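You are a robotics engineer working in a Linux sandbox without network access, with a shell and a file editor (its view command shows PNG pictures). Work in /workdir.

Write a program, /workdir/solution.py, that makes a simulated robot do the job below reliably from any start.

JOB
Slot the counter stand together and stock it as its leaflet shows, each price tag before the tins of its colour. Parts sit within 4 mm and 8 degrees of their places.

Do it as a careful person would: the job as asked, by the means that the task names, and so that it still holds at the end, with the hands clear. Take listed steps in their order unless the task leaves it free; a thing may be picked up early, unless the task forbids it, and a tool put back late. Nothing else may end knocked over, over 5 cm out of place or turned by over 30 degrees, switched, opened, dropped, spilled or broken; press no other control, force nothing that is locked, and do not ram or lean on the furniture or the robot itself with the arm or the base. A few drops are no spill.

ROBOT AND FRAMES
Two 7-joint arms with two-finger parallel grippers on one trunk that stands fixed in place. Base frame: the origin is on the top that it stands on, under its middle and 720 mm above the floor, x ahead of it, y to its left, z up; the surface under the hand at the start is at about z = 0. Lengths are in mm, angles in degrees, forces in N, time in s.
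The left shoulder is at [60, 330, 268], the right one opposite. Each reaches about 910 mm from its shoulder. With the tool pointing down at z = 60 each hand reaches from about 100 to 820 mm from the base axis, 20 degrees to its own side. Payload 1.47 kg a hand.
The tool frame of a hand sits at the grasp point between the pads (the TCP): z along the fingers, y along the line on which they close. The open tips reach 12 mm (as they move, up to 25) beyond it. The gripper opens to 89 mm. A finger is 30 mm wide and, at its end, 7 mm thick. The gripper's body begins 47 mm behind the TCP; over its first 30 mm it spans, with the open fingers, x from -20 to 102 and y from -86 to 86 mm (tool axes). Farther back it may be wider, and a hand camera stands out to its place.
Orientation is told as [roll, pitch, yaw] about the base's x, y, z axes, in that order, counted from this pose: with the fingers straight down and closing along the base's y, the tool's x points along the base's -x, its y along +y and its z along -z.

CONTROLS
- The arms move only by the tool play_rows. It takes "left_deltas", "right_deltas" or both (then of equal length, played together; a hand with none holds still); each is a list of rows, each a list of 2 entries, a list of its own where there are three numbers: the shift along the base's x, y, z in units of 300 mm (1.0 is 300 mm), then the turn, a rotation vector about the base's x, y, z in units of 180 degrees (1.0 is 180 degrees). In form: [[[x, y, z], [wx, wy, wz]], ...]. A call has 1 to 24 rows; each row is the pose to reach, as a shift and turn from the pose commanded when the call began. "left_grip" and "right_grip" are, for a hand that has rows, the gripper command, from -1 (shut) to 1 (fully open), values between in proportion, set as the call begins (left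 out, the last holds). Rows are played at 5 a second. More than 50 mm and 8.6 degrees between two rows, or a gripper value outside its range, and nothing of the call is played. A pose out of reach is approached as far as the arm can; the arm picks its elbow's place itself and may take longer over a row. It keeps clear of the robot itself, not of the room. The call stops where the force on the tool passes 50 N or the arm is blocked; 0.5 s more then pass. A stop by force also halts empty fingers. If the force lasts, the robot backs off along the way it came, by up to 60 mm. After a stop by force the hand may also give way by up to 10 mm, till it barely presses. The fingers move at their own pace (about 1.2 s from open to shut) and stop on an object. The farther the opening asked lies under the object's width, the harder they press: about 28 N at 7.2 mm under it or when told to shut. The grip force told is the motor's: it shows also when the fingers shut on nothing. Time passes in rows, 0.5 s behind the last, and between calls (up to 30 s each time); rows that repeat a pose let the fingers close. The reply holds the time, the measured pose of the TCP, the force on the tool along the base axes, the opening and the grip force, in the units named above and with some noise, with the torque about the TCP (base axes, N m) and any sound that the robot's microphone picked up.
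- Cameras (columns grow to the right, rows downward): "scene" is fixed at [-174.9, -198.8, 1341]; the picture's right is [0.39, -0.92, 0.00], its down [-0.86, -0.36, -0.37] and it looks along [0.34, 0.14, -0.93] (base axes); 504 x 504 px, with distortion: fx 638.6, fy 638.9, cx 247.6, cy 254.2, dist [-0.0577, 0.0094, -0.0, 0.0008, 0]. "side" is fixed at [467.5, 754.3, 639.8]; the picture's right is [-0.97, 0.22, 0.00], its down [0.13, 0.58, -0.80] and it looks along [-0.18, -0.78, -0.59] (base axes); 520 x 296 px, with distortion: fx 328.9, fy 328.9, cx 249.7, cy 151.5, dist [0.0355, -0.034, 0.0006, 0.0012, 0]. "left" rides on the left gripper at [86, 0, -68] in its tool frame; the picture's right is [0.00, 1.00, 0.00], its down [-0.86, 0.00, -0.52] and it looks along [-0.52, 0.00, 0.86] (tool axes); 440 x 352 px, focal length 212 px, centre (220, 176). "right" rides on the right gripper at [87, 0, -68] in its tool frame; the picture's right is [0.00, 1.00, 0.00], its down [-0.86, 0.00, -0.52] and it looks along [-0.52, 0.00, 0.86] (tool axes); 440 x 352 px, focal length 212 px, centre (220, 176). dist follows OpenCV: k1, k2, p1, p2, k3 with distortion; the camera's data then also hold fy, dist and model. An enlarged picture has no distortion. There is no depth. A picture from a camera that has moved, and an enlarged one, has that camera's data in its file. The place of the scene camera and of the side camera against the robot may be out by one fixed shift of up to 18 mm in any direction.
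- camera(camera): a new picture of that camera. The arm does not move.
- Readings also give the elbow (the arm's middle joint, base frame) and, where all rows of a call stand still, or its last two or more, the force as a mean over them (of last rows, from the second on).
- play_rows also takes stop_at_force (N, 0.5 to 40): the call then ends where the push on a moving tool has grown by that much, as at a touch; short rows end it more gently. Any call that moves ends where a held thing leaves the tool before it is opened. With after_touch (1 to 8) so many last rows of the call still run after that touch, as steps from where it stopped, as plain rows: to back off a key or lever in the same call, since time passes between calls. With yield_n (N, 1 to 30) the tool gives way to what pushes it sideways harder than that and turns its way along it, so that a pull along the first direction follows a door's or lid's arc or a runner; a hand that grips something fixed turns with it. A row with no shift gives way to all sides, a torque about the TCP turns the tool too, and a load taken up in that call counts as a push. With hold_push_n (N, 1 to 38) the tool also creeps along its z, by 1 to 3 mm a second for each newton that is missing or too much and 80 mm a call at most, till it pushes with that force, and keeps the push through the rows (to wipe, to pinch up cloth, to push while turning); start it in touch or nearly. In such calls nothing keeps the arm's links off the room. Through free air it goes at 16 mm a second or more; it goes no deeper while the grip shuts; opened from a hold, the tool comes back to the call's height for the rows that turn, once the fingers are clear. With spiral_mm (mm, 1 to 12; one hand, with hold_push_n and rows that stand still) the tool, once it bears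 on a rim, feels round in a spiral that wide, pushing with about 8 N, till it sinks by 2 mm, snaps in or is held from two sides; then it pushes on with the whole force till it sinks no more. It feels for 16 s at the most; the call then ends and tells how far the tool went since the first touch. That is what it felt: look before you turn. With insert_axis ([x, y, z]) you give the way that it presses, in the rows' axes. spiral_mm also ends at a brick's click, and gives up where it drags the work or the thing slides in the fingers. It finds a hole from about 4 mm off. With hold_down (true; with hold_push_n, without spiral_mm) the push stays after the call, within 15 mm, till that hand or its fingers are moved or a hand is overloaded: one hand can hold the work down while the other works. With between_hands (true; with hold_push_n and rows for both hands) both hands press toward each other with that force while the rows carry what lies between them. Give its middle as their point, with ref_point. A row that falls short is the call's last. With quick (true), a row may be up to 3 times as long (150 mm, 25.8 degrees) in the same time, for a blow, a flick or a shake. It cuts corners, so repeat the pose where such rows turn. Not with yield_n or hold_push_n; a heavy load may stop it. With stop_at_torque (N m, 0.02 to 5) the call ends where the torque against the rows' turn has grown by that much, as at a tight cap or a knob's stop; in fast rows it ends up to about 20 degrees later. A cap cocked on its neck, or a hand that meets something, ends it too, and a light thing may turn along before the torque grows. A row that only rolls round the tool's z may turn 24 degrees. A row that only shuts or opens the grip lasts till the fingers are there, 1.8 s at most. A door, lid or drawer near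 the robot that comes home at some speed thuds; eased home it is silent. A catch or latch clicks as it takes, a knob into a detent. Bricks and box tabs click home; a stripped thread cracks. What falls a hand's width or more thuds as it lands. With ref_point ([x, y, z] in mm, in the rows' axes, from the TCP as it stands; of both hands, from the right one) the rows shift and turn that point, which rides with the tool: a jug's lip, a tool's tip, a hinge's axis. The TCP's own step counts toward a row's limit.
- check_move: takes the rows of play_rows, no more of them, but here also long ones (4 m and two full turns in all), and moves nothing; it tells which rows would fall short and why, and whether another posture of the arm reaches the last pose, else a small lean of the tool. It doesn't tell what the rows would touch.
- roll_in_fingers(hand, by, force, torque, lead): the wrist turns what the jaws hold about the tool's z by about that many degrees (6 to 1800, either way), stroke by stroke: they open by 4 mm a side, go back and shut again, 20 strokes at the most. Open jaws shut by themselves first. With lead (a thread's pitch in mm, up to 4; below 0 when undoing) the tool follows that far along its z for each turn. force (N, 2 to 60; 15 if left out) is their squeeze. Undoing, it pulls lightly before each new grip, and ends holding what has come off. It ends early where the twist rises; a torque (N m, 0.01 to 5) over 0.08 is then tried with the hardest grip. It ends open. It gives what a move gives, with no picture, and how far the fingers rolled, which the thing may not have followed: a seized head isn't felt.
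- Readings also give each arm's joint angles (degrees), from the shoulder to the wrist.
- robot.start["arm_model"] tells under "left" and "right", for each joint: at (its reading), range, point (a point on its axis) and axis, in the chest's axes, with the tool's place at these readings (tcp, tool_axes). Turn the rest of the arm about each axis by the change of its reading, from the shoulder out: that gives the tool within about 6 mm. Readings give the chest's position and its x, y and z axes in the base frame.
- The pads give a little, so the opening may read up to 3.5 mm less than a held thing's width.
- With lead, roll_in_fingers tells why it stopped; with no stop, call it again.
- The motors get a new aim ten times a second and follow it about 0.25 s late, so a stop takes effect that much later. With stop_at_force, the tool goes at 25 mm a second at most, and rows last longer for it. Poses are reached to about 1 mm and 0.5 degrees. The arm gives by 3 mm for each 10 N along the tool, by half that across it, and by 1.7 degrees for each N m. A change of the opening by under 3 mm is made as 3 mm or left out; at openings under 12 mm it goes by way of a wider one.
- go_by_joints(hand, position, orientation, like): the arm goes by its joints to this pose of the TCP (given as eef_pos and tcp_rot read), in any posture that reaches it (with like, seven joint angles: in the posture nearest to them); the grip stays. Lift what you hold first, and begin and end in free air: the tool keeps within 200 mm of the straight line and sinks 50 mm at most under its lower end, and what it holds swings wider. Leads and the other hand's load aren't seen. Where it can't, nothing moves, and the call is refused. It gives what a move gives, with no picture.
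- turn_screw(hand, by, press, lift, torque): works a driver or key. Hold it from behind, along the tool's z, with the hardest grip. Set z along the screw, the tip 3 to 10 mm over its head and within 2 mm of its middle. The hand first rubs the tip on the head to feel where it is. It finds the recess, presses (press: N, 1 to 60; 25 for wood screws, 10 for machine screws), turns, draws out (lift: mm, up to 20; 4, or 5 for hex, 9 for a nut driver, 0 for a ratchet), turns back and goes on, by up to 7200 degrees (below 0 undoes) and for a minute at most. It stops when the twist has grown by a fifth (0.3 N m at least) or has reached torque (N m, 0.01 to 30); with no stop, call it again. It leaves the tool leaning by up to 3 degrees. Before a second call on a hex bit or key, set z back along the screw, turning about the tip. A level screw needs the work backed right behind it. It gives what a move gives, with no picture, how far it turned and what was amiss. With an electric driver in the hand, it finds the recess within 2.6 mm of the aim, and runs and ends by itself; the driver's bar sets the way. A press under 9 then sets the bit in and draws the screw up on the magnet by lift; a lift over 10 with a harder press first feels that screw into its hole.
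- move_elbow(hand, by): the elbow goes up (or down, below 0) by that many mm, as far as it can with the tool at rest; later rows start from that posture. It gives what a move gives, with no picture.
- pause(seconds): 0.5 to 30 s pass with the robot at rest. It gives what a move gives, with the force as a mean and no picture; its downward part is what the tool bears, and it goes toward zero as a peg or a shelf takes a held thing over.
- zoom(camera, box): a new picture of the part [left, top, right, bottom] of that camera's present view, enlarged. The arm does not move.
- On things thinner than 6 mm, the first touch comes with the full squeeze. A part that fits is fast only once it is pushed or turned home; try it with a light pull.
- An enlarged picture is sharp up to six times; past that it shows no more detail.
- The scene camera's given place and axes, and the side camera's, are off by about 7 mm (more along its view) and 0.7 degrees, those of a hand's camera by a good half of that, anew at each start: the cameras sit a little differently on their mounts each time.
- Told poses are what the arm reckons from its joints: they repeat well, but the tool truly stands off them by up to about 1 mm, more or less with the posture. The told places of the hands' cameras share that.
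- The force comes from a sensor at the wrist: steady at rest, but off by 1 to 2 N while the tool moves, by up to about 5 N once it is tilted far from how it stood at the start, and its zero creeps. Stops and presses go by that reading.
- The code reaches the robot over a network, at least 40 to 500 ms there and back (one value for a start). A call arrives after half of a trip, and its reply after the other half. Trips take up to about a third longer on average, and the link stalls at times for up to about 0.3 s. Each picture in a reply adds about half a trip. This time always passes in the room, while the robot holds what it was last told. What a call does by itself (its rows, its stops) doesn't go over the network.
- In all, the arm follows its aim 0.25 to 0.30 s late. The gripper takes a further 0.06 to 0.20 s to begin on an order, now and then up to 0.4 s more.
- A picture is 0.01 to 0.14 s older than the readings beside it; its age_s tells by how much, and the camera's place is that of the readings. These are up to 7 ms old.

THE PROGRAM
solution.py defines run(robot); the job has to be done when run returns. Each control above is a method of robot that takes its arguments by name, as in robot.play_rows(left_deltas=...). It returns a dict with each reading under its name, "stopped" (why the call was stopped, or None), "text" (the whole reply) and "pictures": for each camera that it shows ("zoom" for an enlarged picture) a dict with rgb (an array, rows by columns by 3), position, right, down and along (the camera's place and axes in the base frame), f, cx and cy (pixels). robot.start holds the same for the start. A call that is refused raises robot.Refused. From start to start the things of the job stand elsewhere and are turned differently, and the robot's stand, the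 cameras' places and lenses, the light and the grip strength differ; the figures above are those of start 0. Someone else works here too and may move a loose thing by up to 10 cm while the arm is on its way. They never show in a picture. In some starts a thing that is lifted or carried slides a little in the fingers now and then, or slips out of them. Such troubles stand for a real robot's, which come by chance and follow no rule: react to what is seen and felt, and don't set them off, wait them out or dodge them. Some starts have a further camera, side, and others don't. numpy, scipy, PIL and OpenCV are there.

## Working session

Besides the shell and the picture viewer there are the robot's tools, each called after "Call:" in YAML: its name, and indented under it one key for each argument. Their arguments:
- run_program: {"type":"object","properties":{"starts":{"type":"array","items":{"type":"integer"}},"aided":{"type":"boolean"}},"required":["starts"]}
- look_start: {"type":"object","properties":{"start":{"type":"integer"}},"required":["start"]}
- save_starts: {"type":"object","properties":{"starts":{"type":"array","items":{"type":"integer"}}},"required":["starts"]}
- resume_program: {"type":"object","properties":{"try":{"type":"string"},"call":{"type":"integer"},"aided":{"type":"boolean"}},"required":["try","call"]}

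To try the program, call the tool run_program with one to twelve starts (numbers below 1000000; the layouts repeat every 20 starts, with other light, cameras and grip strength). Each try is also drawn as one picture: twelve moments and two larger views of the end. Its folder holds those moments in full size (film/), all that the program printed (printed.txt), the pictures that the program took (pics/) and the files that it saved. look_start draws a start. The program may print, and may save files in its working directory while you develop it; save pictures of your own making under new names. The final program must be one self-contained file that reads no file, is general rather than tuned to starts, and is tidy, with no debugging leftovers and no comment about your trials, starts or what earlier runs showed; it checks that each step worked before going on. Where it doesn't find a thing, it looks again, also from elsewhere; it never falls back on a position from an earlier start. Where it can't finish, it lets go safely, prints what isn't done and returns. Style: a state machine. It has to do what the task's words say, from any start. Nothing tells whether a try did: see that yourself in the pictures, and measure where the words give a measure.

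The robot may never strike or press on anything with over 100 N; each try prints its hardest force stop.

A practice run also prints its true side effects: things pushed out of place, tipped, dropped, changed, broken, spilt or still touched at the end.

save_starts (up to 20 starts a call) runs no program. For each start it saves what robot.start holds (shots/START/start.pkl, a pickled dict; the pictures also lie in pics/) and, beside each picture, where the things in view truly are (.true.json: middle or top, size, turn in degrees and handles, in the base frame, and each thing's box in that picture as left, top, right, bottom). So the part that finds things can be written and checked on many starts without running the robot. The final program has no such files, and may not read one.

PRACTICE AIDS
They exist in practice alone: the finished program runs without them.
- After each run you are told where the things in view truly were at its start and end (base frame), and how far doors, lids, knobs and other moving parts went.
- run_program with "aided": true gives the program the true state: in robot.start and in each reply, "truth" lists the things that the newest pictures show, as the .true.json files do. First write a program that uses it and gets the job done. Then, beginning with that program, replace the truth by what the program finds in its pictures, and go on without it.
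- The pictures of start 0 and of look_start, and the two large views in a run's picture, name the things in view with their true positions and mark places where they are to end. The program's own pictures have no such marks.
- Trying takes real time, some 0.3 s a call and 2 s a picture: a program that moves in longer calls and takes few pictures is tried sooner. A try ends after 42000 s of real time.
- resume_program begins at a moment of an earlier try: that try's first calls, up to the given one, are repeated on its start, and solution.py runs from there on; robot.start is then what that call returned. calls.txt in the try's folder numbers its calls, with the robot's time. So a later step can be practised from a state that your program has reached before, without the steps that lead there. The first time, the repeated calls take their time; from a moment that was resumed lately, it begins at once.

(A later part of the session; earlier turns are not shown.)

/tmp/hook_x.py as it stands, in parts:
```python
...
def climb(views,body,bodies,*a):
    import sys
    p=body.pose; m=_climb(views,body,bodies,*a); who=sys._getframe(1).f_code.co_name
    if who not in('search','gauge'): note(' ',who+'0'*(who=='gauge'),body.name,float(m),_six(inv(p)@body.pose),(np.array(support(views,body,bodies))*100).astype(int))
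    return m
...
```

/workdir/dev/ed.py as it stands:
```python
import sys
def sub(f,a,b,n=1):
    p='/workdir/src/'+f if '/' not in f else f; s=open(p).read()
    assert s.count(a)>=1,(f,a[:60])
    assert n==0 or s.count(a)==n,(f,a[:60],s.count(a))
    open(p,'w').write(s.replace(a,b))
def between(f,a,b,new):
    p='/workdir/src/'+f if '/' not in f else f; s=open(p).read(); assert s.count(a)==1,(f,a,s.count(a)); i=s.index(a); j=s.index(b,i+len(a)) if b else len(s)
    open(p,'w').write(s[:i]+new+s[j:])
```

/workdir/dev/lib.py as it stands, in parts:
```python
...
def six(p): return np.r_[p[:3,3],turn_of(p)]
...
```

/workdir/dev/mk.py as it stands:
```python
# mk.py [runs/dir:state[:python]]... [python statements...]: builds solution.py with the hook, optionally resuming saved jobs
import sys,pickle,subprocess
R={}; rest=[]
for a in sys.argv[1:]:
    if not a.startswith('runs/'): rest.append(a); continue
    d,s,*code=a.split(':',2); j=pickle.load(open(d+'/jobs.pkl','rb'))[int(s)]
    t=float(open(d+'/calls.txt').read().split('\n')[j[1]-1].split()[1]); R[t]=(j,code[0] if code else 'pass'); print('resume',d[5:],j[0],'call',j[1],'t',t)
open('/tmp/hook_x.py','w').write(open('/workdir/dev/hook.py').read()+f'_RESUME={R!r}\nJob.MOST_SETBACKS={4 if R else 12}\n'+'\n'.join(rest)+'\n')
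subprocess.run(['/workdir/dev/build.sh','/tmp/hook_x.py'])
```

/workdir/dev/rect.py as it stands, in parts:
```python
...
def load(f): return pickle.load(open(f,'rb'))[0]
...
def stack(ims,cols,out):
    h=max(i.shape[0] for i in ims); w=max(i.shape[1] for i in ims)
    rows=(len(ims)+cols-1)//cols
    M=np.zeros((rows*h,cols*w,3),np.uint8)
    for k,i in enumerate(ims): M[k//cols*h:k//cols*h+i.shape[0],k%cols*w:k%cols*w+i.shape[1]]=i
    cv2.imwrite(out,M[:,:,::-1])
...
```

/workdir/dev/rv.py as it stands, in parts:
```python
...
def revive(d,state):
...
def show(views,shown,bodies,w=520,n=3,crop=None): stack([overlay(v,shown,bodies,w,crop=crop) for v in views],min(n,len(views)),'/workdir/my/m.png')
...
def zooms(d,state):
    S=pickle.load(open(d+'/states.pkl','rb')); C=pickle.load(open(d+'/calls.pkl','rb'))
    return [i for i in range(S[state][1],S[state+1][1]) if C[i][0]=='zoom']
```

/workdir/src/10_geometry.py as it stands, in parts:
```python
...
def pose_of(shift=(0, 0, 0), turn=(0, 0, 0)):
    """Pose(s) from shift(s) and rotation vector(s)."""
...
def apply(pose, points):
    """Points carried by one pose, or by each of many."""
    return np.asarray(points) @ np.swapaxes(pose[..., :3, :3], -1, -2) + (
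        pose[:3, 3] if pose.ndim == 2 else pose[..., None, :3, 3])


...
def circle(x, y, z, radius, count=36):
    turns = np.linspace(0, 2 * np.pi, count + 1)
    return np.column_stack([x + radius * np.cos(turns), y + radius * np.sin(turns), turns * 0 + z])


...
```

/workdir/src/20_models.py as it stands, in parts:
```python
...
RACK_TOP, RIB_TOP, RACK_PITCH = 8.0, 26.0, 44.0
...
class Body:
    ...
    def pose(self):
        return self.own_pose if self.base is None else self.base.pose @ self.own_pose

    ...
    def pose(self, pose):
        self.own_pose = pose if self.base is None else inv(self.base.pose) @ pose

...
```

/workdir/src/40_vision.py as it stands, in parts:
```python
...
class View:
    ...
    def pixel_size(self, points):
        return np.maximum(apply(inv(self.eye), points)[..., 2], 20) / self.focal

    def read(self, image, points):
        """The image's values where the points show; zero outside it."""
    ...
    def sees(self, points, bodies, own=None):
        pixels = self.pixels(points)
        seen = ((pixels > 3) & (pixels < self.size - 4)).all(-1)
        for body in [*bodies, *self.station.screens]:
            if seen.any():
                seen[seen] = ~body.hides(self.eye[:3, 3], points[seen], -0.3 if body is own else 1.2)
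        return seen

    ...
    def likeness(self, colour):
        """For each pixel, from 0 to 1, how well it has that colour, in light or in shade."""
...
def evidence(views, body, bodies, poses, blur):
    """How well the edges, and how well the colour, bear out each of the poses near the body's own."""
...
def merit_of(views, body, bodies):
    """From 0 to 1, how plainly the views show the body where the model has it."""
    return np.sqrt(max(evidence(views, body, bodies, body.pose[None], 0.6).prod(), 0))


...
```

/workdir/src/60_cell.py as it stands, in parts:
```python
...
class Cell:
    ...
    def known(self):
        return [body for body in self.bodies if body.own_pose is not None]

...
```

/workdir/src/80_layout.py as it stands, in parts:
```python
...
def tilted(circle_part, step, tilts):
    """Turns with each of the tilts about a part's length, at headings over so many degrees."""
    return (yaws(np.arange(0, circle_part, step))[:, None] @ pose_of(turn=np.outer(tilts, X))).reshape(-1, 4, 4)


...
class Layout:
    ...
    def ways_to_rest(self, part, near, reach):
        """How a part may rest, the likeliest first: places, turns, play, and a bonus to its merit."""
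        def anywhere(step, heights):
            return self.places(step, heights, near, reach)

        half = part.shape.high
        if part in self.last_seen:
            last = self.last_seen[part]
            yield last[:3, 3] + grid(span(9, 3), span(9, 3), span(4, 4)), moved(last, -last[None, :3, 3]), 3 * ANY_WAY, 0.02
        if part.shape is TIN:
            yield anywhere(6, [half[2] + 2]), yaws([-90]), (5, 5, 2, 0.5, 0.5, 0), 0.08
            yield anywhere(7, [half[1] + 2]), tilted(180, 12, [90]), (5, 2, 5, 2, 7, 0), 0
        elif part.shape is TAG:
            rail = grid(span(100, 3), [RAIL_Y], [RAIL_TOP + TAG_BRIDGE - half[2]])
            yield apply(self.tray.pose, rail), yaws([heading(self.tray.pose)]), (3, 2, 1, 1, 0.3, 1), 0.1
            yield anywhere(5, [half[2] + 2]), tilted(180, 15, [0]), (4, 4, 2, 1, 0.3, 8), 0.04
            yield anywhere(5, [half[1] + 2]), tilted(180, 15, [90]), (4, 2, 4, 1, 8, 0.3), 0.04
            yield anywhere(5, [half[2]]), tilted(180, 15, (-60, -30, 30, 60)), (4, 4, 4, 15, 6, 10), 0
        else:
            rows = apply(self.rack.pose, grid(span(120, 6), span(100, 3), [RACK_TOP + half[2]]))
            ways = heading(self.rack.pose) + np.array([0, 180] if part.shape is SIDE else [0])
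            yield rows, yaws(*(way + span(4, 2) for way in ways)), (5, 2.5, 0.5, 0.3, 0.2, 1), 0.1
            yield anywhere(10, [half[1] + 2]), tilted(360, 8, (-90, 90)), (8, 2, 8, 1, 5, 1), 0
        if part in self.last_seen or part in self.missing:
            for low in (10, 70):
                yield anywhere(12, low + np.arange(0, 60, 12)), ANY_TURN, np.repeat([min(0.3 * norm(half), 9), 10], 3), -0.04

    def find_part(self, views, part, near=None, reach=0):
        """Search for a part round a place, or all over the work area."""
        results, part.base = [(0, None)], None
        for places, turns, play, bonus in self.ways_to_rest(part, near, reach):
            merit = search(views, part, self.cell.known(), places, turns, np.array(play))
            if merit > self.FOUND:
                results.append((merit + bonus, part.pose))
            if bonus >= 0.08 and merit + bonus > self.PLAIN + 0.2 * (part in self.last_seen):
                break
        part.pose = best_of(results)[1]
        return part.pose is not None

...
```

```bash
cd /workdir && cat src/40_vision.py; cat dev/rv.py; awk '/^== 0 /,/^== 4 /' runs/046_start90/log.txt | grep -v 'zoom' | cut -c1-170 | grep -v '^#' | head -50
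```

```text
# ------------------------------------------------------------------ vision

# Under white light: log(red / green) and log(blue / green), the share of both that is
# left in glare, and the greatest brightness against the table's.
COLOURS = {"strawberry": (0.95, -0.17, 0.3, 2), "pandan": (-1.2, -0.03, 0.17, 2), "vanilla": (0.12, -0.38, 0.6, 2),
           "red": (1.4, -0.2, 0.3, 1), "brown": (0.45, -0.25, 0.6, 0.6), "orange": (0.62, -1.0, 0.65, 2),
           "cream": (0.12, -0.34, 0.65, 2), "wood": (0.27, -0.6, 0.65, 1.2), "grey": (0, 0, 0.65, 0.55),
           "blue": (-0.2, 1.1, 0.5, 1), "paper": (0.02, -0.1, 0.65, 2)}
ANY_WAY = np.ones(6)
ANY_TURN = pose_of(turn=Rotation.random(600, 0).as_rotvec(degrees=True))


def told_pose(picture):
    return frame(picture["position"], picture["down"], picture["along"])


class Camera:
    """A camera; `pose` is how it truly sits against its told place."""

    def __init__(self, name, picture):
        self.name, self.pose, self.cast = name, np.eye(4), np.zeros(2)
        self.whole = View(Station(self, told_pose(picture)), picture)
        self.balance(self.whole)

    def balance(self, view):
        """Learn the colour cast from the bright, pale parts of a wide view."""
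        pale = (view.brightness > 0.6) & (norm(view.chroma) < 0.4)
        if pale.any():
            self.cast = np.median(view.chroma[pale], axis=0)


class Station:
    """Where a camera stood for one or more views, and what parts of the robot were in the way."""

    def __init__(self, camera, pose, screens=()):
        self.camera, self.pose, self.screens = camera, pose, list(screens)


class View:
    """A picture, and how things in the model show in it."""

    def __init__(self, station, picture):
        self.station, self.camera = station, station.camera
        self.focal, self.centre = picture["f"], np.array([picture["cx"], picture["cy"]]) - 0.5
        self.rgb = cv2.GaussianBlur(np.asarray(picture["rgb"], np.float32), (0, 0), 0.7)
        self.size = np.array(self.rgb.shape[1::-1])
        self.maps, self.edge_maps = {}, {}

    @property
    def eye(self):
        return self.station.pose @ self.camera.pose

    def pixels(self, points):
        local = apply(inv(self.eye), points.reshape(-1, 3)).reshape(points.shape)
        return self.centre + local[..., :2] * (self.focal / np.maximum(local[..., 2:], 1))

    def rays(self, pixels):
        """Directions through the pixels, in the camera's axes."""
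        return np.column_stack([(pixels - self.centre) / self.focal, np.ones(len(pixels))])

    def pixel_size(self, points):
        return np.maximum(apply(inv(self.eye), points)[..., 2], 20) / self.focal

    def read(self, image, points):
        """The image's values where the points show; zero outside it."""
        back = inv(self.eye)
        across, down, depth = back[:3, :3] @ points.reshape(-1, 3).T + back[:3, 3:]
        scale = self.focal / np.maximum(depth, 1)
        column, row = across * scale + self.centre[0] + 0.5, down * scale + self.centre[1] + 0.5
        inside = np.flatnonzero((column > 0) & (column < self.size[0]) & (row > 0) & (row < self.size[1]))
        values = np.zeros(depth.shape + image.shape[2:], np.float32)
        values[inside] = image[row[inside].astype(int), column[inside].astype(int)]
        return values.reshape(points.shape[:-1] + image.shape[2:])

    def sees(self, points, bodies, own=None):
        pixels = self.pixels(points)
        seen = ((pixels > 3) & (pixels < self.size - 4)).all(-1)
        for body in [*bodies, *self.station.screens]:
            if seen.any():
                seen[seen] = ~body.hides(self.eye[:3, 3], points[seen], -0.3 if body is own else 1.2)
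        return seen

    # colours

    @cached_property
    def chroma(self):
        logs = np.log(self.rgb + 6)
        return logs[..., ::2] - logs[..., 1:2]

    @cached_property
    def brightness(self):
        return self.rgb.max(-1) / max(np.percentile(self.rgb[::4, ::4].max(-1), 90), 1)

    def likeness(self, colour):
        """For each pixel, from 0 to 1, how well it has that colour, in light or in shade."""
        if colour not in self.maps:
            *tint, palest, brightest = COLOURS[colour]
            chroma = self.chroma - self.camera.cast
            depth = np.clip(chroma @ tint / max(np.dot(tint, tint), 1e-6), palest, 2.2)
            off = norm(chroma - depth[..., None] * tint) / (0.07 + 0.17 * depth * max(norm(tint), 0.3))
            self.maps[colour] = np.float32((self.brightness < brightest) / (1 + off**4))
        return self.maps[colour]

    def beside(self, colour):
        """For each pixel, how much an edge there speaks for a thing of that colour."""
        if ("beside", colour) not in self.maps:
            near = cv2.dilate(cv2.blur(self.likeness(colour), (3, 3)), np.ones((7, 7)))
            self.maps["beside", colour] = np.minimum(0.3 + near, 1)
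        return self.maps["beside", colour]

    # edges

    @cached_property
    def slopes(self):
        """The squared colour gradient, with its direction as a doubled angle, against the grain."""
        across, down = cv2.Sobel(self.rgb, -1, 1, 0) / 8, cv2.Sobel(self.rgb, -1, 0, 1) / 8
        slopes = np.dstack([(across**2 - down**2).sum(-1), 2 * (across * down).sum(-1)])
        return slopes / np.float32(np.clip(8 * np.percentile(norm(slopes[::3, ::3]), 35), 0.8, 12))

    @cached_property
    def crests(self):
        power = norm(self.slopes)
        return self.slopes * ((power / (cv2.dilate(power, np.ones((3, 3))) + 1e-6)) ** 3 / (power + 2))[..., None]

    def edge_map(self, colour, blur):
        """Thin edges by that colour, with their directions, spread over about `blur` pixels."""
        blur = 1.5 ** max(round(np.log(blur) / np.log(1.5)), 0)
        if (colour, blur) not in self.edge_maps:
            self.edge_maps = {key: edges for key, edges in self.edge_maps.items() if key[0] == colour}
            spread = cv2.GaussianBlur(self.crests * self.beside(colour)[..., None], (0, 0), blur) * np.float32(1.8 * blur)
            self.edge_maps[colour, blur] = np.float16(spread / np.maximum(norm(spread), 1)[..., None])
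        return self.edge_maps[colour, blur]

    def outline(self, body, bodies):
        """The body's edge points in sight, their directions (camera axes) and normals in the picture."""
        into_view = inv(self.eye) @ body.pose
        dots, ways = body.shape.edges(inv(into_view)[:3, 3])
        ways = ways @ into_view[:3, :3].T
        planes = np.cross(unit(apply(into_view, dots)), ways)
        kept = (norm(planes) > 0.2) & self.sees(apply(body.pose, dots), bodies, body)
        return dots[kept], ways[kept], unit(planes[kept, :2])

    def match(self, body, bodies, reach):
        """Edge points of the body, the sight plane of the picture's edge by each, and where there is one."""
        dots, ways, normals = self.outline(body, bodies)
        if not len(dots):
            return dots, ways, np.zeros(0, bool)
        points = apply(body.pose, dots)
        pixels, reach = self.pixels(points), np.clip(reach / self.pixel_size(points), 1.5, 40)[:, None]
        steps = span(np.ceil(reach.max()) + 1, 1)
        spots = np.float32(pixels[:, None] + steps[:, None] * normals[:, None])
        slopes = cv2.remap(self.slopes, spots, None, cv2.INTER_CUBIC)
        strength = np.sqrt(np.maximum(2 * (slopes * doubled(normals)[:, None]).sum(-1) - norm(slopes), 0))
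        before, at, after = strength[:, :-2], strength[:, 1:-1], strength[:, 2:]
        offsets = steps[1:-1] + 0.5 * (after - before) / np.maximum(2 * at - before - after, 1e-6)
        merit = ((at >= before) & (at > after) & (at > 1) & (np.abs(offsets) < reach)) * at / (at + 2)
        merit *= cv2.remap(self.beside(body.colour), spots[:, 1:-1], None, cv2.INTER_LINEAR)
        merit /= 1 + 2 * (offsets / reach) ** 2
        offset = np.take_along_axis(offsets, merit.argmax(-1)[:, None], -1)
        return dots, unit(np.cross(self.rays(pixels + offset * normals), ways)), merit.max(-1) > 0


def doubled(normals):
    return np.stack([normals[..., 0] ** 2 - normals[..., 1] ** 2, 2 * normals[..., 0] * normals[..., 1]], -1)


def thinned(count, most):
    """Indices of at most so many of `count` items, evenly spread."""
    return np.linspace(0, count - 1, min(count, most)).astype(int)


def best_of(results):
    """The (merit, pose) with the highest merit."""
    return max(results, key=lambda result: result[0])


def leverage(pose, points, normals):
    """How far a shift or turn of the pose, in its own axes, moves the points along the normals."""
    moments = np.radians(np.cross(points - pose[:3, 3], normals))
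    return np.hstack([normals @ pose[:3, :3], moments @ pose[:3, :3]])


def fit(views, shown, bodies, play, reaches=(2.5, 1.5, 1, 0.7)):
    """Move things until the edges of the `shown` bodies lie on those in the views.

    `play` gives, for each body, view or camera that may move, how far it may well
    be off in each of its own six directions. Returns the same for what doubt is left.
    """
    things = list(play)
    starts, scale = [thing.pose for thing in things], np.concatenate([play[thing] for thing in things])
    state = np.zeros(len(scale))
    for reach in reaches:
        matches = [(view, body, *view.match(body, bodies, reach)) for view in views for body in shown]
        for _ in range(4):
            stiffness, pull = np.eye(len(state)), -state
            for view, body, dots, planes, found in matches:
                points, normals = apply(body.pose, dots[found]), planes[found] @ view.eye[:3, :3].T
                misses, grain = ((points - view.eye[:3, 3]) * normals).sum(-1), view.pixel_size(points)
                rows = np.zeros((len(points), len(things), 6))
                for index, thing in enumerate(things):
                    if thing is (body if body in play else body.base):
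                        rows[:, index] = leverage(thing.pose, points, normals)
                    elif thing in (view.station, view.camera):
                        rows[:, index] = -leverage(view.eye, points, normals)
                rows = rows.reshape(len(points), len(state)) * scale
                weights = (1 + (misses / np.maximum(0.6 * reach, grain)) ** 2) ** -2 / (0.5 + 2 * grain**2)
                stiffness, pull = stiffness + rows.T * weights @ rows, pull - rows.T @ (weights * misses)
            state = state + np.linalg.solve(stiffness, pull)
            for thing, start, step in zip(things, starts, (state * scale).reshape(-1, 6)):
                thing.pose = start @ pose_of(step[:3], step[3:])
    return dict(zip(things, (np.sqrt(np.diag(inv(stiffness))) * scale).reshape(-1, 6)))


def evidence(views, body, bodies, poses, blur):
    """How well the edges, and how well the colour, bear out each of the poses near the body's own."""
    total, weight = np.zeros((2, len(poses))), 0.1
    for view in views:
        dots, _, normals = view.outline(body, bodies)
        skin = body.shape.skin[view.sees(apply(body.pose, body.shape.skin), bodies, body)]
        if len(dots) and len(skin):
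            some, share = thinned(len(dots), 200), min(4 * len(dots) / len(body.shape.dots), 1)
            edges = view.edge_map(body.colour, blur / view.pixel_size(body.place))
            edges = view.read(edges, apply(poses, dots[some]))
            colour = view.read(view.likeness(body.colour), apply(poses, skin[thinned(len(skin), 80)]))
            total += share * np.array([(edges * doubled(normals[some])).sum(-1).mean(-1), colour.mean(-1)])
            weight += share
    return total / weight


def merit_of(views, body, bodies):
    """From 0 to 1, how plainly the views show the body where the model has it."""
    return np.sqrt(max(evidence(views, body, bodies, body.pose[None], 0.6).prod(), 0))


def upside_down(views, tin, bodies):
    """Whether the model has the tin's coloured lid where the views show its bare bottom."""
    votes = 0
    for view, end in itertools.product(views, (-1, 1)):
        points = apply(tin.pose, circle(0, 0, end * TIN_HEIGHT / 2, TIN_RADIUS / 2))
        if angle(view.eye[:3, 3] - points[0], end * tin.pose[:3, 2]) < 75:
            votes += end * (view.read(view.likeness(tin.colour), points[view.sees(points, bodies, tin)]) - 0.2).sum()
    return votes < -2


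def share_in_sight(views, body, bodies):
    return sum(len(view.outline(body, bodies)[0]) for view in views) / len(body.shape.dots)


def scan(views, body, bodies, poses, blur):
    """Put the body in the one of the poses that best suits the views."""
    body.pose = poses[evidence(views, body, bodies, poses, blur).mean(0).argmax()]


def shunt(views, board, bodies, play):
    """Shift a board along its length if its ends and slots show there; its long edges fit anywhere."""
    start, shifts = board.pose, span(100, 1)
    views = [view for view in views if abs(unit(view.eye[:3, 3] - board.place) @ start[:3, 1]) > 0.25]
    edges = evidence(views, board, bodies, start @ pose_of(np.outer(shifts, X)), 0.7)[0]
    peaks = edges[4:-4] - np.maximum(edges[:-8], edges[8:])
    shift = shifts[4 + peaks.argmax()]
    if peaks.max() > 0.012 and abs(shift) > 1.5:
        before = merit_of(views, board, bodies)
        board.pose = start @ pose_of(shift * X)
        fit(views, [board], bodies, {board: play / 2}, (2, 1))
        if merit_of(views, board, bodies) < before + 0.01:
            board.pose = start


def climb(views, body, bodies, play, rounds=6):
    """Move the body, within about its play, to where it best suits the views; returns its merit there."""
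    chance, size = np.random.default_rng(0), norm(body.shape.high - body.shape.low) / 2
    start, state = body.pose, np.zeros(6)
    for turn in range(rounds):
        states = state + chance.normal(size=(300, 6)) * np.linspace(0, 1, 300)[:, None] ** 0.6 * 0.62**turn
        poses = start @ pose_of(*np.split(states * play, 2, axis=1))
        blur = max(0.3 * 0.62**turn * max(*play[:3], size * np.radians(max(play[3:]))), 0.5)
        best = (evidence(views, body, bodies, poses, blur).mean(0) - 0.002 * (states**2) @ (play > 0)).argmax()
        body.pose, state = poses[best], states[best]
    fit(views, [body], bodies, {body: play / 2}, (2, 1))
    if body.shape in CROSS.values():
        shunt(views, body, bodies, play)
    return merit_of(views, body, bodies)


def open_pixels(view, body, bodies, height):
    """1 for each pixel where the body could show at that height, and not be taken for a like one."""
    others = [other for other in bodies if other is not body]
    alike = [other for other in others if other.colour and (other.shape is not RACK or body.shape in (TIN, TAG))
             and norm(np.subtract(COLOURS[other.colour], COLOURS[body.colour])[:2]) < 0.5
             and (other.colour == "grey") == (body.colour == "grey")]
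    columns, rows = (np.arange(1.5, size, 4) for size in view.size)
    eye, rays = view.eye[:3, 3], view.rays(grid(rows, columns)[:, ::-1]) @ view.eye[:3, :3].T
    rays *= (height - eye[2]) / np.minimum(rays[:, 2:], -0.1)
    free = view.sees(eye + rays, others)
    for other in alike:
        free &= ~other.hides(eye, eye + 2 * rays, 2)
    return cv2.resize(np.float32(free).reshape(len(rows), -1), tuple(view.size), interpolation=cv2.INTER_NEAREST)


def search(views, body, bodies, places, turns, play, tries=4, sunk=5):
    """Put the body where it best suits the views, from among the places and turns; returns its merit.

    It may seem to be `sunk` so far into the table or into other things.
    """
    shape, chance, others = body.shape, np.random.default_rng(0), [other for other in bodies if other is not body]
    marks, some = shape.skin[thinned(len(shape.skin), 40)], thinned(len(shape.dots), 90)
    masks = [open_pixels(view, body, bodies, places[:, 2].mean() + 2) for view in views]
    maps = [np.dstack([mask * view.likeness(body.colour), mask]) for view, mask in zip(views, masks)]

    def coloured(points):
        hits, counts = sum(view.read(image, points).mean(-2) for view, image in zip(views, maps)).T
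        return hits / (counts + 0.5)

    def buried(poses):
        points = apply(poses, marks)
        return (np.min([points[..., 2], *(other.distance(points, 0) for other in others)], 0) < -sunk).mean(-1)

    def rated(poses):
        dots, ends = apply(poses, shape.dots[some]), apply(poses, shape.dots[some] + shape.ways[some])
        hits = counts = 0
        for view, mask in zip(views, masks):
            edges = view.edge_map(body.colour, 0.35 * max(play[:3]) / view.pixel_size(dots[0, 0])) * mask[..., None]
            hits -= (view.read(edges, dots) * doubled(unit(view.pixels(ends) - view.pixels(dots)))).sum(-1).mean(-1)
            counts += view.read(mask, dots).mean(-1)
        return coloured(apply(poses, marks)) + 1.5 * hits / (counts + 0.5) - 3 * buried(poses)

    cloud = chance.permutation(apply(turns, marks).reshape(-1, 3))[:32]
    places = places[np.argsort(-coloured(places[:, None] + 0.8 * cloud))[:max(16000 // len(turns), 100)]]
    poses = (pose_of(places)[:, None] @ turns).reshape(-1, 4, 4)
    poses = poses[np.argsort(-coloured(apply(poses, marks)))[:5000]]
    scores, results = rated(poses), []
    for turn, count in enumerate((300, 200, 150, 100, 60, 40, 30, 20) if turns is ANY_TURN else ()):
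        steps = chance.normal(size=(count, 3000 // count, 6)) * play * 0.85**turn
        steps[:, 0] = 0
        poses = poses[np.argsort(-scores)[:count], None] @ pose_of(steps[..., :3], steps[..., 3:])
        scores = rated(poses.reshape(-1, 4, 4)).reshape(count, -1)
        poses, scores = poses[range(count), scores.argmax(-1)], scores.max(-1)
    spots, sidesteps = apply(poses, marks), pose_of(play[:3] * grid(span(4, 0.4), span(3, 0.4), [0]))
    for last in [False] * tries + [True]:
        body.pose = best_of(results)[1] if last else poses[scores.argmax()]
        if last:
            scan(views, body, [*others, body], body.pose @ sidesteps, 0.3 * play[1])
        scores[norm(spots - spots[scores.argmax()]).mean(-1) < 2 * max(play[:3])] = -1
        merit = climb(views, body, [*others, body], play) - 2 * buried(body.pose)
        taken = any(other.colour == body.colour and other.distance(body.place[None])[0] < 3 for other in others)
        results.append((0 if taken else merit, body.pose))
    merit, body.pose = best_of(results)
    return merit


def read_plan_view(views, leaflet, bodies, poses):
    """Put the leaflet where its picture from above shows best; returns the flavours' order and a score."""
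    def spots(xs, ys):
        return apply(poses @ PLAN_VIEW, PLAN_SCALE * grid(xs, ys, [0]))

    discs, dark = spots((-RING_X, 0, RING_X), (-RING_Y, RING_Y)), spots((-93, -31, 31, 93), (-78, -48, 18, 48, 80))
    tints, darkness, weight = 0, 0, 0.3
    for view in views:
        seen = view.read(open_pixels(view, leaflet, bodies, 45), discs).min(-1)
        likeness = np.dstack([cv2.blur(view.likeness(flavour), (3, 3)) for flavour in FLAVOURS])
        tints = tints + seen[:, None, None] * view.read(likeness, discs)
        darkness = darkness + seen * (view.read(view.brightness, dark) < 0.5).mean(-1)
        weight = weight + seen
    columns = (tints / weight[:, None, None]).reshape(-1, 3, 2, 3).min(2)
    orders = list(itertools.permutations(range(3)))
    scores = np.array([(columns[:, range(3), order].prod(-1) * darkness / weight) ** 0.25 for order in orders])
    order, best = np.unravel_index(scores.argmax(), scores.shape)
    leaflet.pose = poses[best]
    return [FLAVOURS[index] for index in orders[order]], scores.max()


# revive(dir,state) -> job, views of that run by (local) call number; uses the hook's notes
exec(open('/workdir/dev/lib.py').read()); exec(open('/workdir/dev/hook.py').read()); _ECHO=True; six=_six
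def unpack(r):
    r=dict(r); r['pictures']={k:{**p,'rgb':cv2.imdecode(p['rgb'],-1)} for k,p in r['pictures'].items()}; return r
def revive(d,state):
    job=_revive(pickle.load(open(d+'/jobs.pkl','rb'))[state][2],None); cell=job.cell; cell.call=lambda *a,**k:None; at=dict(cell.readings); V={}; st=None
    for i,(name,kw,r) in enumerate(pickle.load(open(d+'/calls.pkl','rb'))):
        if isinstance(r,str): continue
        cell.readings.update(r)
        if name!='zoom': st=None; continue
        if st is None or st.camera.name!=kw['camera']: st=cell.station(kw['camera'])
        V[i]=(st,r)
    class Lazy(dict):
        def __getitem__(s,k):
            v=dict.__getitem__(s,k)
            if isinstance(v,tuple): v=s[k]=View(v[0],unpack(v[1])['pictures']['zoom'])
            return v
    cell.readings=at; return job,cell,job.layout,Lazy(V)
def show(views,shown,bodies,w=520,n=3,crop=None): stack([overlay(v,shown,bodies,w,crop=crop) for v in views],min(n,len(views)),'/workdir/my/m.png')
import re
def zooms(d,state):
    S=pickle.load(open(d+'/states.pkl','rb')); C=pickle.load(open(d+'/calls.pkl','rb'))
    return [i for i in range(S[state][1],S[state+1][1]) if C[i][0]=='zoom']
== 0 recover t 596.10 front board
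!! SETBACK the front board slipped out of the fingers
== 1 recover t 596.10 front board
== 2 inspect t 599.10 
  gauge side board 0.67 8
sits side board False [-1.4 -1.1  3.3  0.8 -0.2 -0.1]
  gauge side board 0.69 8
sits side board True [-0.4  0.8  2.4  0.7 -0.2 -0.1]
  gauge header board 0.69 8
sits header board True [-1.2 -0.2  1.2 -0.1 -0.3 -0.1]
  gauge middle board 0.74 8
sits middle board True [-1.  -0.4  0.1 -0.  -0.5  0.2]
  gauge side board 0.65 8
sits side board True [-0.4 -1.   2.9  0.8 -0.2  0. ]
== 3 choose t 735.40 
  follow board rack 0.67 [-0.1  0.3  0.   0.   0.   0.1] [ 91  79 116]
search board rack 8 merit 0.69 [314.5 290.7   0.    0.    0.  -89.9] [ 91.2  79.4 116.8] cpu 4.39
search front board 8 merit 0.34 [ 273.8  196.3   97.6    2.7    0.3 -123.8] [ 29.8  61.3 137. ] cpu 3.52
search front board 8 merit 0.43 [234.7 328.3  27.    0.2   0.3 -90.3] [53.2 73.1 78. ] cpu 3.41
search front board 8 merit 0.41 [ 246.1  219.1    7.1   89.8    0.8 -123.8] [61.7 60.8 78.9] cpu 3.42
search front board 8 merit 0.45 [343.7 292.5  35.2  22.2  -9.5 -94.3] [ 35.3  89.1 118.7] cpu 9.44
search front board 8 merit 0.48 [ 336.6  248.7  103.   -29.1  -25.8 -107.8] [ 50.7  85.3 134.6] cpu 9.03
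MOVE front board right cost 67 [234.7 328.3  27.    0.2   0.3 -90.3] -> front board grip [ 0.   0.  28.1  0.   0.   0. ]
== 4 reach t 757.80 front board
```

```bash
cd /workdir && cat src/20_models.py | sed -n 60,175p; cat > /tmp/a.py <<'E'
exec(open('/workdir/dev/rv.py').read())
d='runs/046_start90'
job,cell,lay,V=revive(d,3)
z=zooms(d,3); print(z)
vs=[V[i] for i in z]
fb=lay.boards[4]
fb.pose=pose_of(np.array([246.1,219.1,7.1]),-123.8*Z)@pose_of(turn=90*X)
show(vs[:8],[fb],cell.known(),w=400,n=4)
E
python3 /tmp/a.py
```

```text
class TinShape(Shape):
    def __init__(self):
        half = TIN_HEIGHT / 2
        super().__init__([Drum(TIN_RADIUS, -half, half)],
                         [circle(0, 0, z, TIN_RADIUS, 48) for z in (-half, TIN_BAND - half, half)], step=3)
        self.skin = self.skin[self.skin[:, 2] > TIN_BAND - half]

    def edges(self, eye):
        """Its rims, and the two lines where its wall turns away from the eye."""
        spread = np.arccos(min(TIN_RADIUS / max(norm(eye[:2]), 1e-6), 1))
        turns = np.arctan2(eye[1], eye[0]) + np.array([-spread, spread] if spread > 0.3 else [])
        dots, ways = dotted([[(TIN_RADIUS * np.cos(turn), TIN_RADIUS * np.sin(turn), z)
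                              for z in (self.low[2], self.high[2])] for turn in turns], 4)
        return np.vstack([self.dots, dots]), np.vstack([self.ways, ways])


def foot_shape():
    blocks = [box((-124.8, 124.8), (-87.8, 87.8), (0.7, PLATE_TOP - 0.7)),
              box((-91.8, 91.8), (6.7, 60.6), (PLATE_TOP, STEP_TOP))]
    for x in (-GROOVE_X, GROOVE_X):
        for side in (-1, 1):
            blocks += [box((x + side * 4.9, x + side * 6.9), (-80.8, 80.8), (PLATE_TOP, GROOVE_TOP)),
                       box((x - 6.9, x + 6.9), (side * 82.8, side * 85.8), (PLATE_TOP, GROOVE_TOP))]
    lines = [line for block in blocks for line in block.lines()]
    rings = []
    for x in (-RING_X, 0, RING_X):
        for y, floor in ((-RING_Y, PLATE_TOP), (RING_Y, STEP_TOP)):
            rings.append(Drum(26.7, floor, floor + RING_HEIGHT, x, y))
            lines += [circle(x, y, floor + RING_HEIGHT, 26.7), circle(x, y, floor + RING_HEIGHT, 25.3),
                      circle(x, y, floor, 26.7)]
    return Shape(blocks + rings, lines)


def rack_shape():
    plate = box((-128, 128), (-105, 105), (0, RACK_TOP))
    holders = [box((-60, 60), (row * RACK_PITCH - 7, row * RACK_PITCH + 7), (RACK_TOP, RIB_TOP))
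               for row in range(-2, 3)]
    return Shape([plate] + holders, plate.lines(), step=5)


def tray_shape():
    rail = box((-114, 114), (RAIL_Y - 2.5, RAIL_Y + 2.5), (TRAY_TOP, RAIL_TOP))
    solids, lines = [box((-119, 119), (-99, 99), (0, TRAY_TOP)), rail], rail.lines()
    for side in (-1, 1):
        solids += [box((side * 115, side * 120), (-100, 100), (2, 10)),
                   box((-120, 120), (side * 95, side * 100), (2, 10))]
        for z in (2, 9):
            lines += [[(side * 120, -85, z), (side * 120, 85, z)],
                      [(-105, side * 100, z), (105, side * 100, z)]]
    return Shape(solids, lines, step=5)


def leaflet_shape():
    """A sloping sheet with ruled panels, from the middle of its lower edge."""
    lines = [apply(SHEET, [(-210, y, 0), (210, y, 0)]) for y in (94, 182, 270, 304)]
    lines += [apply(SHEET, [(x, 94, 0), (x, 270, 0)]) for x in (-200, -100, 0, 100, 200)]
    lines += [apply(PLAN_VIEW, PLAN_SCALE * grid((-125, 125), (-88, 88), [0])[[0, 1, 3, 2, 0]])]
    corners = np.vstack([apply(SHEET, grid((-210, 210), (0, 304), [0])), grid((-210, 210), [193], [0])])
    return Shape([Solid(corners)], lines, step=6)


FOOT, RACK, TRAY = foot_shape(), rack_shape(), tray_shape()
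SIDE, TAG, TIN = side_board(), tag_shape(), TinShape()
CROSS = {name: cross_board(*size) for name, size in CROSS_BOARDS.items()}
LEAFLET, FOOT_BOX = leaflet_shape(), grid(*zip(FOOT.low, FOOT.high))
# Two stacked crates, from under their corner that is nearest to the stand, with the lower one's edges.
CRATES = Shape([Solid([(x, y, z) for x, front in ((-8, -10), (600, -45)) for y in (front, 400) for z in (0, 500)])],
               [[(80, 42, 0), (330, 42, 0)], [(52, 70, 0), (52, 300, 0)],
                [(30, 0, 236), (300, 0, 236)], [(0, 30, 236), (0, 300, 236)]], step=20)
CARTON = Shape([box((425, 800), (-380, 0), (0, 460))])  # it stands beside the crates, in their frame
POLE = Shape([box((-95, 72), (-26, 26), (0, 145)), Drum(48, 0, 60),
              slab([(-65, 145), (-5, 145), (-115, 700), (-175, 700)], (-22, 22))])
HEAD = Shape([box((-200, 90), (-90, 90), (700, 1000))])
# Where low things and tall things may stand, as long as they haven't been seen.
LOW_ZONE = Shape([box((90, 900), (-900, 900), (0, 170))])
TALL_ZONE = Shape([box((390, 900), (-900, 900), (0, 280)), box((380, 900), (-900, -120), (0, 490)),
                   box((40, 900), (-900, -600), (0, 450))])


class Body:
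    """A thing in the model; once built into the stand, it goes with its `base`, the foot."""

    def __init__(self, name, shape, colour=None, pose=None):
        self.name, self.shape, self.colour = name, shape, colour
        self.base, self.own_pose = None, pose

    @property
    def pose(self):
        return self.own_pose if self.base is None else self.base.pose @ self.own_pose

    @pose.setter
    def pose(self, pose):
        self.own_pose = pose if self.base is None else inv(self.base.pose) @ pose

    def rest_on(self, base):
        pose, self.base = self.pose, base
        self.pose = pose

    @property
    def place(self):
        return self.pose[:3, 3]

    @property
    def corners(self):
        return apply(self.pose, self.shape.corners)

    def distance(self, points, within=60):
        return self.shape.distance(apply(inv(self.pose), points), within)

    def hides(self, eye, points, grown):
        back = inv(self.pose)
        return self.shape.hides(apply(back, eye), apply(back, points), grown)


[110, 111, 112, 113, 119, 120, 121, 122]
```

View /workdir/my/m.png

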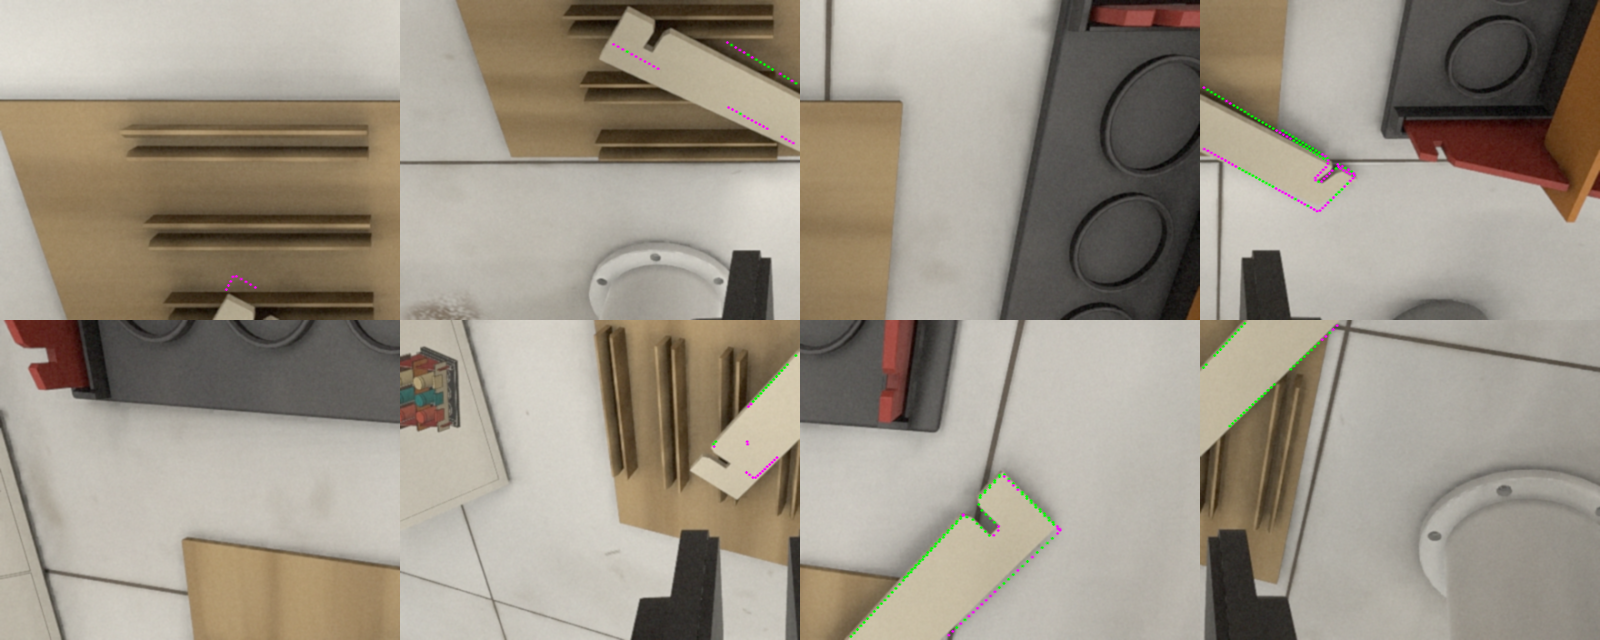

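```bash
cd /workdir && cat > /tmp/e.py <<'E'
exec(open('/workdir/dev/ed.py').read())
sub('src/80_layout.py','''            yield anywhere(10, [half[1] + 2]), tilted(360, 8, (-90, 90)), (8, 2, 8, 1, 5, 1), 0
''','''            yield anywhere(10, [half[1] + 2]), tilted(360, 8, (-90, 90)), (8, 2, 8, 1, 5, 1), 0
            yield anywhere(10, [RIB_TOP - 10, RIB_TOP + 2]), tilted(360, 8, (-90, 90)), (8, 10, 8, 10, 5, 7), -0.01
''',1)
sub('src/80_layout.py','''            if merit > self.FOUND:
                results.append((merit + bonus, part.pose))
''','''            if merit > self.FOUND:
                doubtful = part in self.last_seen and merit < self.PLAIN
                results.append((merit + (min(bonus, 0.02) if doubtful else bonus), part.pose))
''',1)
E
python3 /tmp/e.py; cat dev/lib.py | head -20; python3 dev/mk.py; grep -n "RIB_TOP\b" src/20_models.py | head -2; cat > /tmp/a.py <<'E'
exec(open('/workdir/dev/rv.py').read())
d='runs/046_start90'
job,cell,lay,V=revive(d,3)
z=zooms(d,3); print(z)
vs=[V[i] for i in z]
fb=lay.boards[4]
print(six(lay.last_seen[fb]))
lay.find_part(vs,fb,lay.last_seen[fb][:3,3],220)
print(six(fb.pose), merit_of(vs,fb,cell.known()))
E
python3 /tmp/a.py
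```

```text
import glob,pickle,sys,time,os
sys.path.insert(0,'/workdir/dev')
from rect import stack
for f in sorted(glob.glob('/workdir/src/*.py')): exec(compile(open(f).read(),f,'exec'))
np.set_printoptions(suppress=True,precision=2,linewidth=170)
def six(p): return np.r_[p[:3,3],turn_of(p)]
def overlay(view,shown,bodies,w=800,gamma=.7,crop=None):
    im=(255*(np.clip(view.rgb,0,255)/255)**gamma).astype(np.uint8); o=np.zeros(2)
    if crop is not None:
        px=view.pixels(crop); lo=np.clip(px.min(0)-10,0,view.size-20).astype(int); hi=np.clip(px.max(0)+10,lo+20,view.size).astype(int); im=im[lo[1]:hi[1],lo[0]:hi[0]]; o=lo
    s=w/max(im.shape[:2]); im=cv2.resize(im,None,fx=s,fy=s,interpolation=cv2.INTER_CUBIC if s>1 else cv2.INTER_AREA)
    for b in shown:
        d,_,ok=view.match(b,bodies,0.8)
        for p,k in zip((view.pixels(apply(b.pose,d))-o+.5)*s-.5,ok): cv2.circle(im,tuple(int(v) for v in np.rint(p*8)),6,(0,255,0) if k else (255,0,255),-1,cv2.LINE_AA,3)
    return im
def tpose(t,z=None): return pose_of([*t['centre'][:2],t['centre'][2] if z is None else z],[0,0,t['yaw']])
import json
def support(views, body, bodies):
    """What shares of the body's edges and of its skin the views bear out, and what share they see."""
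    edges = np.concatenate([view.match(body, bodies, 0.8)[2] for view in views])
2748 solution.py
10:RACK_TOP, RIB_TOP, RACK_PITCH = 8.0, 26.0, 44.0
97:    holders = [box((-60, 60), (row * RACK_PITCH - 7, row * RACK_PITCH + 7), (RACK_TOP, RIB_TOP))
[110, 111, 112, 113, 119, 120, 121, 122]
[ 295.86  213.09  104.03    0.1     0.3  -125.6 ]
search front board 8 merit 0.34 [ 273.8  196.3   97.6    2.7    0.3 -123.8] [ 29.8  61.3 137. ] cpu 6.11
search front board 8 merit 0.43 [234.6 328.1  26.8  -0.    0.3 -90.3] [53.7 73.3 78.5] cpu 5.65
search front board 8 merit 0.37 [ 245.5  219.5    6.    89.8    0.5 -123.4] [64.3 54.7 53. ] cpu 4.54
search front board 8 merit 0.46 [ 286.8  273.8   28.1  -95.6    8.6 -124.7] [ 48.9  77.5 126.3] cpu 5.89
search front board 8 merit 0.44 [ 345.7  292.6   35.9 -152.    -9.5  -94.7] [ 35.1  89.8 115.9] cpu 15.44
search front board 8 merit 0.47 [ 336.1  247.3  103.4  -30.2  -25.6 -107.7] [ 50.5  86.1 133. ] cpu 15.99
[ 286.77  273.8    28.13  -95.55    8.57 -124.68] 0.46270214768093254
```

```bash
cd /workdir && cat > /tmp/a.py <<'E'
exec(open('/workdir/dev/rv.py').read())
d='runs/046_start90'
job,cell,lay,V=revive(d,3)
z=zooms(d,3)
vs=[V[i] for i in z]
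fb=lay.boards[4]
for r in (90,-90):
  fb.pose=pose_of(np.array([248,216,22.]),-125*Z)@pose_of(turn=8.5*Y)@pose_of(turn=r*X)
  m=climb(vs,fb,cell.known(),np.array([6,6,6,8,3,3.]))
  print(six(fb.pose), m, evidence(vs,fb,cell.known(),fb.pose[None],0.6).T)
  for v in vs:
    s=fb.shape.skin; p=apply(fb.pose,s); p=p[v.sees(p,cell.known(),fb)]
    if len(p): print('  ',len(p),np.median(v.read(np.float32(v.chroma-v.camera.cast),p),0),np.median(v.read(v.brightness,p)),v.camera.cast)
for v in vs:
    p=apply(lay.rack.pose,lay.rack.shape.skin); p=p[v.sees(p,cell.known(),lay.rack)]
    if len(p): print(' rack ',len(p),np.median(v.read(np.float32(v.chroma-v.camera.cast),p),0),np.median(v.read(v.brightness,p)))
ims=[cv2.resize(np.dstack([np.uint8(255*v.likeness('cream'))]*3),(300,240)) for v in vs]
stack(ims,4,'/workdir/my/m.png')
E
python3 /tmp/a.py
```

```text
  <module> front board 0.59 [-0.7  2.7 -0.  11.5  0.5  0.1] [ 91  66 144]
[ 248.19  216.24   24.73  101.58    8.41 -124.51] 0.5904054837735087 [[0.53 0.65]]
   7 [ 0.07 -0.17] 0.5941185 [ 0.03 -0.06]
   101 [ 0.05 -0.14] 0.9171775 [ 0.03 -0.06]
   99 [ 0.05 -0.13] 0.96587265 [ 0.03 -0.06]
   73 [ 0.05 -0.12] 0.98665446 [ 0.03 -0.06]
   79 [ 0.05 -0.13] 0.9809576 [ 0.03 -0.06]
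   55 [ 0.05 -0.13] 1.0674866 [ 0.03 -0.06]
  <module> front board 0.50 [-0.3  2.1 -1.1  3.8 -0.3  0.2] [ 72  64 145]
[ 247.44  217.11   19.94  -86.2     8.74 -124.74] 0.49582176344865564 [[0.39 0.62]]
   10 [ 0.2  -0.22] 0.29619724 [ 0.03 -0.06]
   100 [ 0.05 -0.15] 0.9016317 [ 0.03 -0.06]
   97 [ 0.05 -0.13] 0.95520324 [ 0.03 -0.06]
   71 [ 0.05 -0.12] 0.9853512 [ 0.03 -0.06]
   80 [ 0.04 -0.13] 0.9802957 [ 0.03 -0.06]
   54 [ 0.05 -0.13] 1.0699649 [ 0.03 -0.06]
 rack  178 [ 0.2  -0.35] 0.49979806
 rack  111 [ 0.2  -0.36] 0.4695598
 rack  40 [ 0.19 -0.35] 0.6821213
 rack  23 [ 0.19 -0.33] 0.655855
 rack  56 [ 0.19 -0.35] 0.7846892
 rack  160 [ 0.2  -0.35] 0.55090046
 rack  14 [ 0.18 -0.33] 0.49314955
 rack  86 [ 0.19 -0.33] 0.5421244
```

View /workdir/my/m.png

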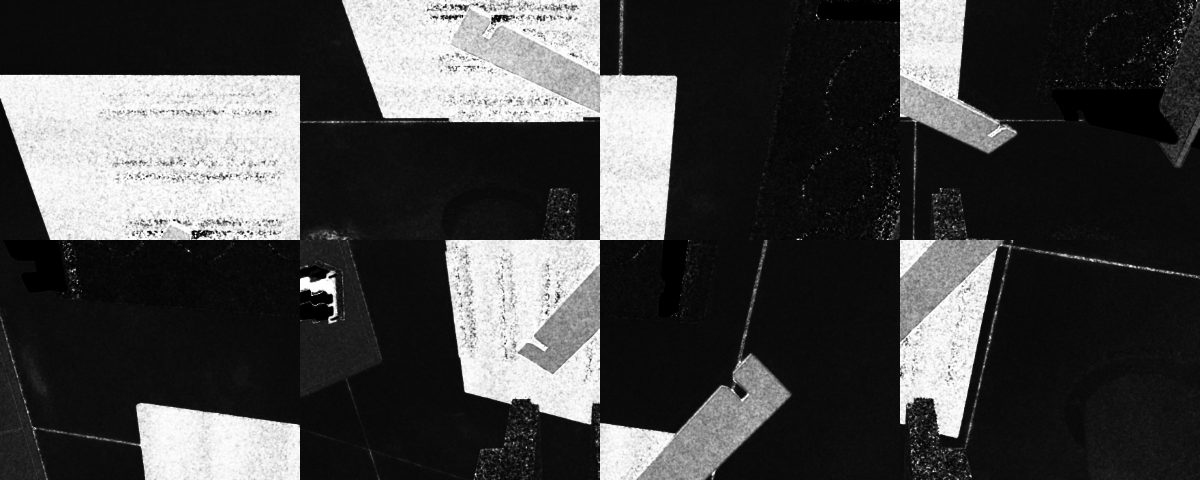

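```bash
cd /workdir && cat > /tmp/a.py <<'E'
exec(open('/workdir/dev/rv.py').read())
_ECHO=False
out={}
for d in sorted(glob.glob('runs/03[6-9]*')+glob.glob('runs/040*')):
  try:
    S=pickle.load(open(d+'/states.pkl','rb'))
    k=[i for i,s in enumerate(S) if 'choose' in str(s)][0]
    job,cell,lay,V=revive(d,k)
  except Exception as e: print(d,e); continue
  z=zooms(d,k-1); fb=lay.boards[4]; A=[];B=[]
  if fb.pose is None: continue
  for i in z:
    v=V[i]
    for b,L in ((fb,A),(lay.rack,B)):
        p=apply(b.pose,b.shape.skin); p=p[v.sees(p,cell.known(),b)]
        if len(p)>20 and v.pixel_size(b.place)<0.9: L.append(np.c_[v.read(np.float32(cv2.blur(v.chroma,(3,3))-v.camera.cast),p),v.read(v.brightness,p)])
    dict.__setitem__(V,i,None)
  if A: out[d]=(np.vstack(A),np.vstack(B))
pickle.dump(out,open('/tmp/col.pkl','wb'))
ims=[]
for d,(A,B) in out.items():
    im=np.full((300,520,3),255,np.uint8)
    for P,c in ((B,(160,90,0)),(A,(0,0,255))):
        for r,b,l in P[::2]:
            cv2.circle(im,(int(30+r*400),int(20-b*280)),1,c,-1); cv2.circle(im,(int(270+l*200),int(20-b*280)),1,c,-1)
    cv2.line(im,(30,20),(int(30+.36*400),int(20+1.02*280)),(0,160,0)); cv2.putText(im,d[5:],(100,15),0,.45,(0,0,0))
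    ims.append(im)
stack(ims,3,'/workdir/my/m.png')
E
python3 /tmp/a.py
```

```text
(no output)
```

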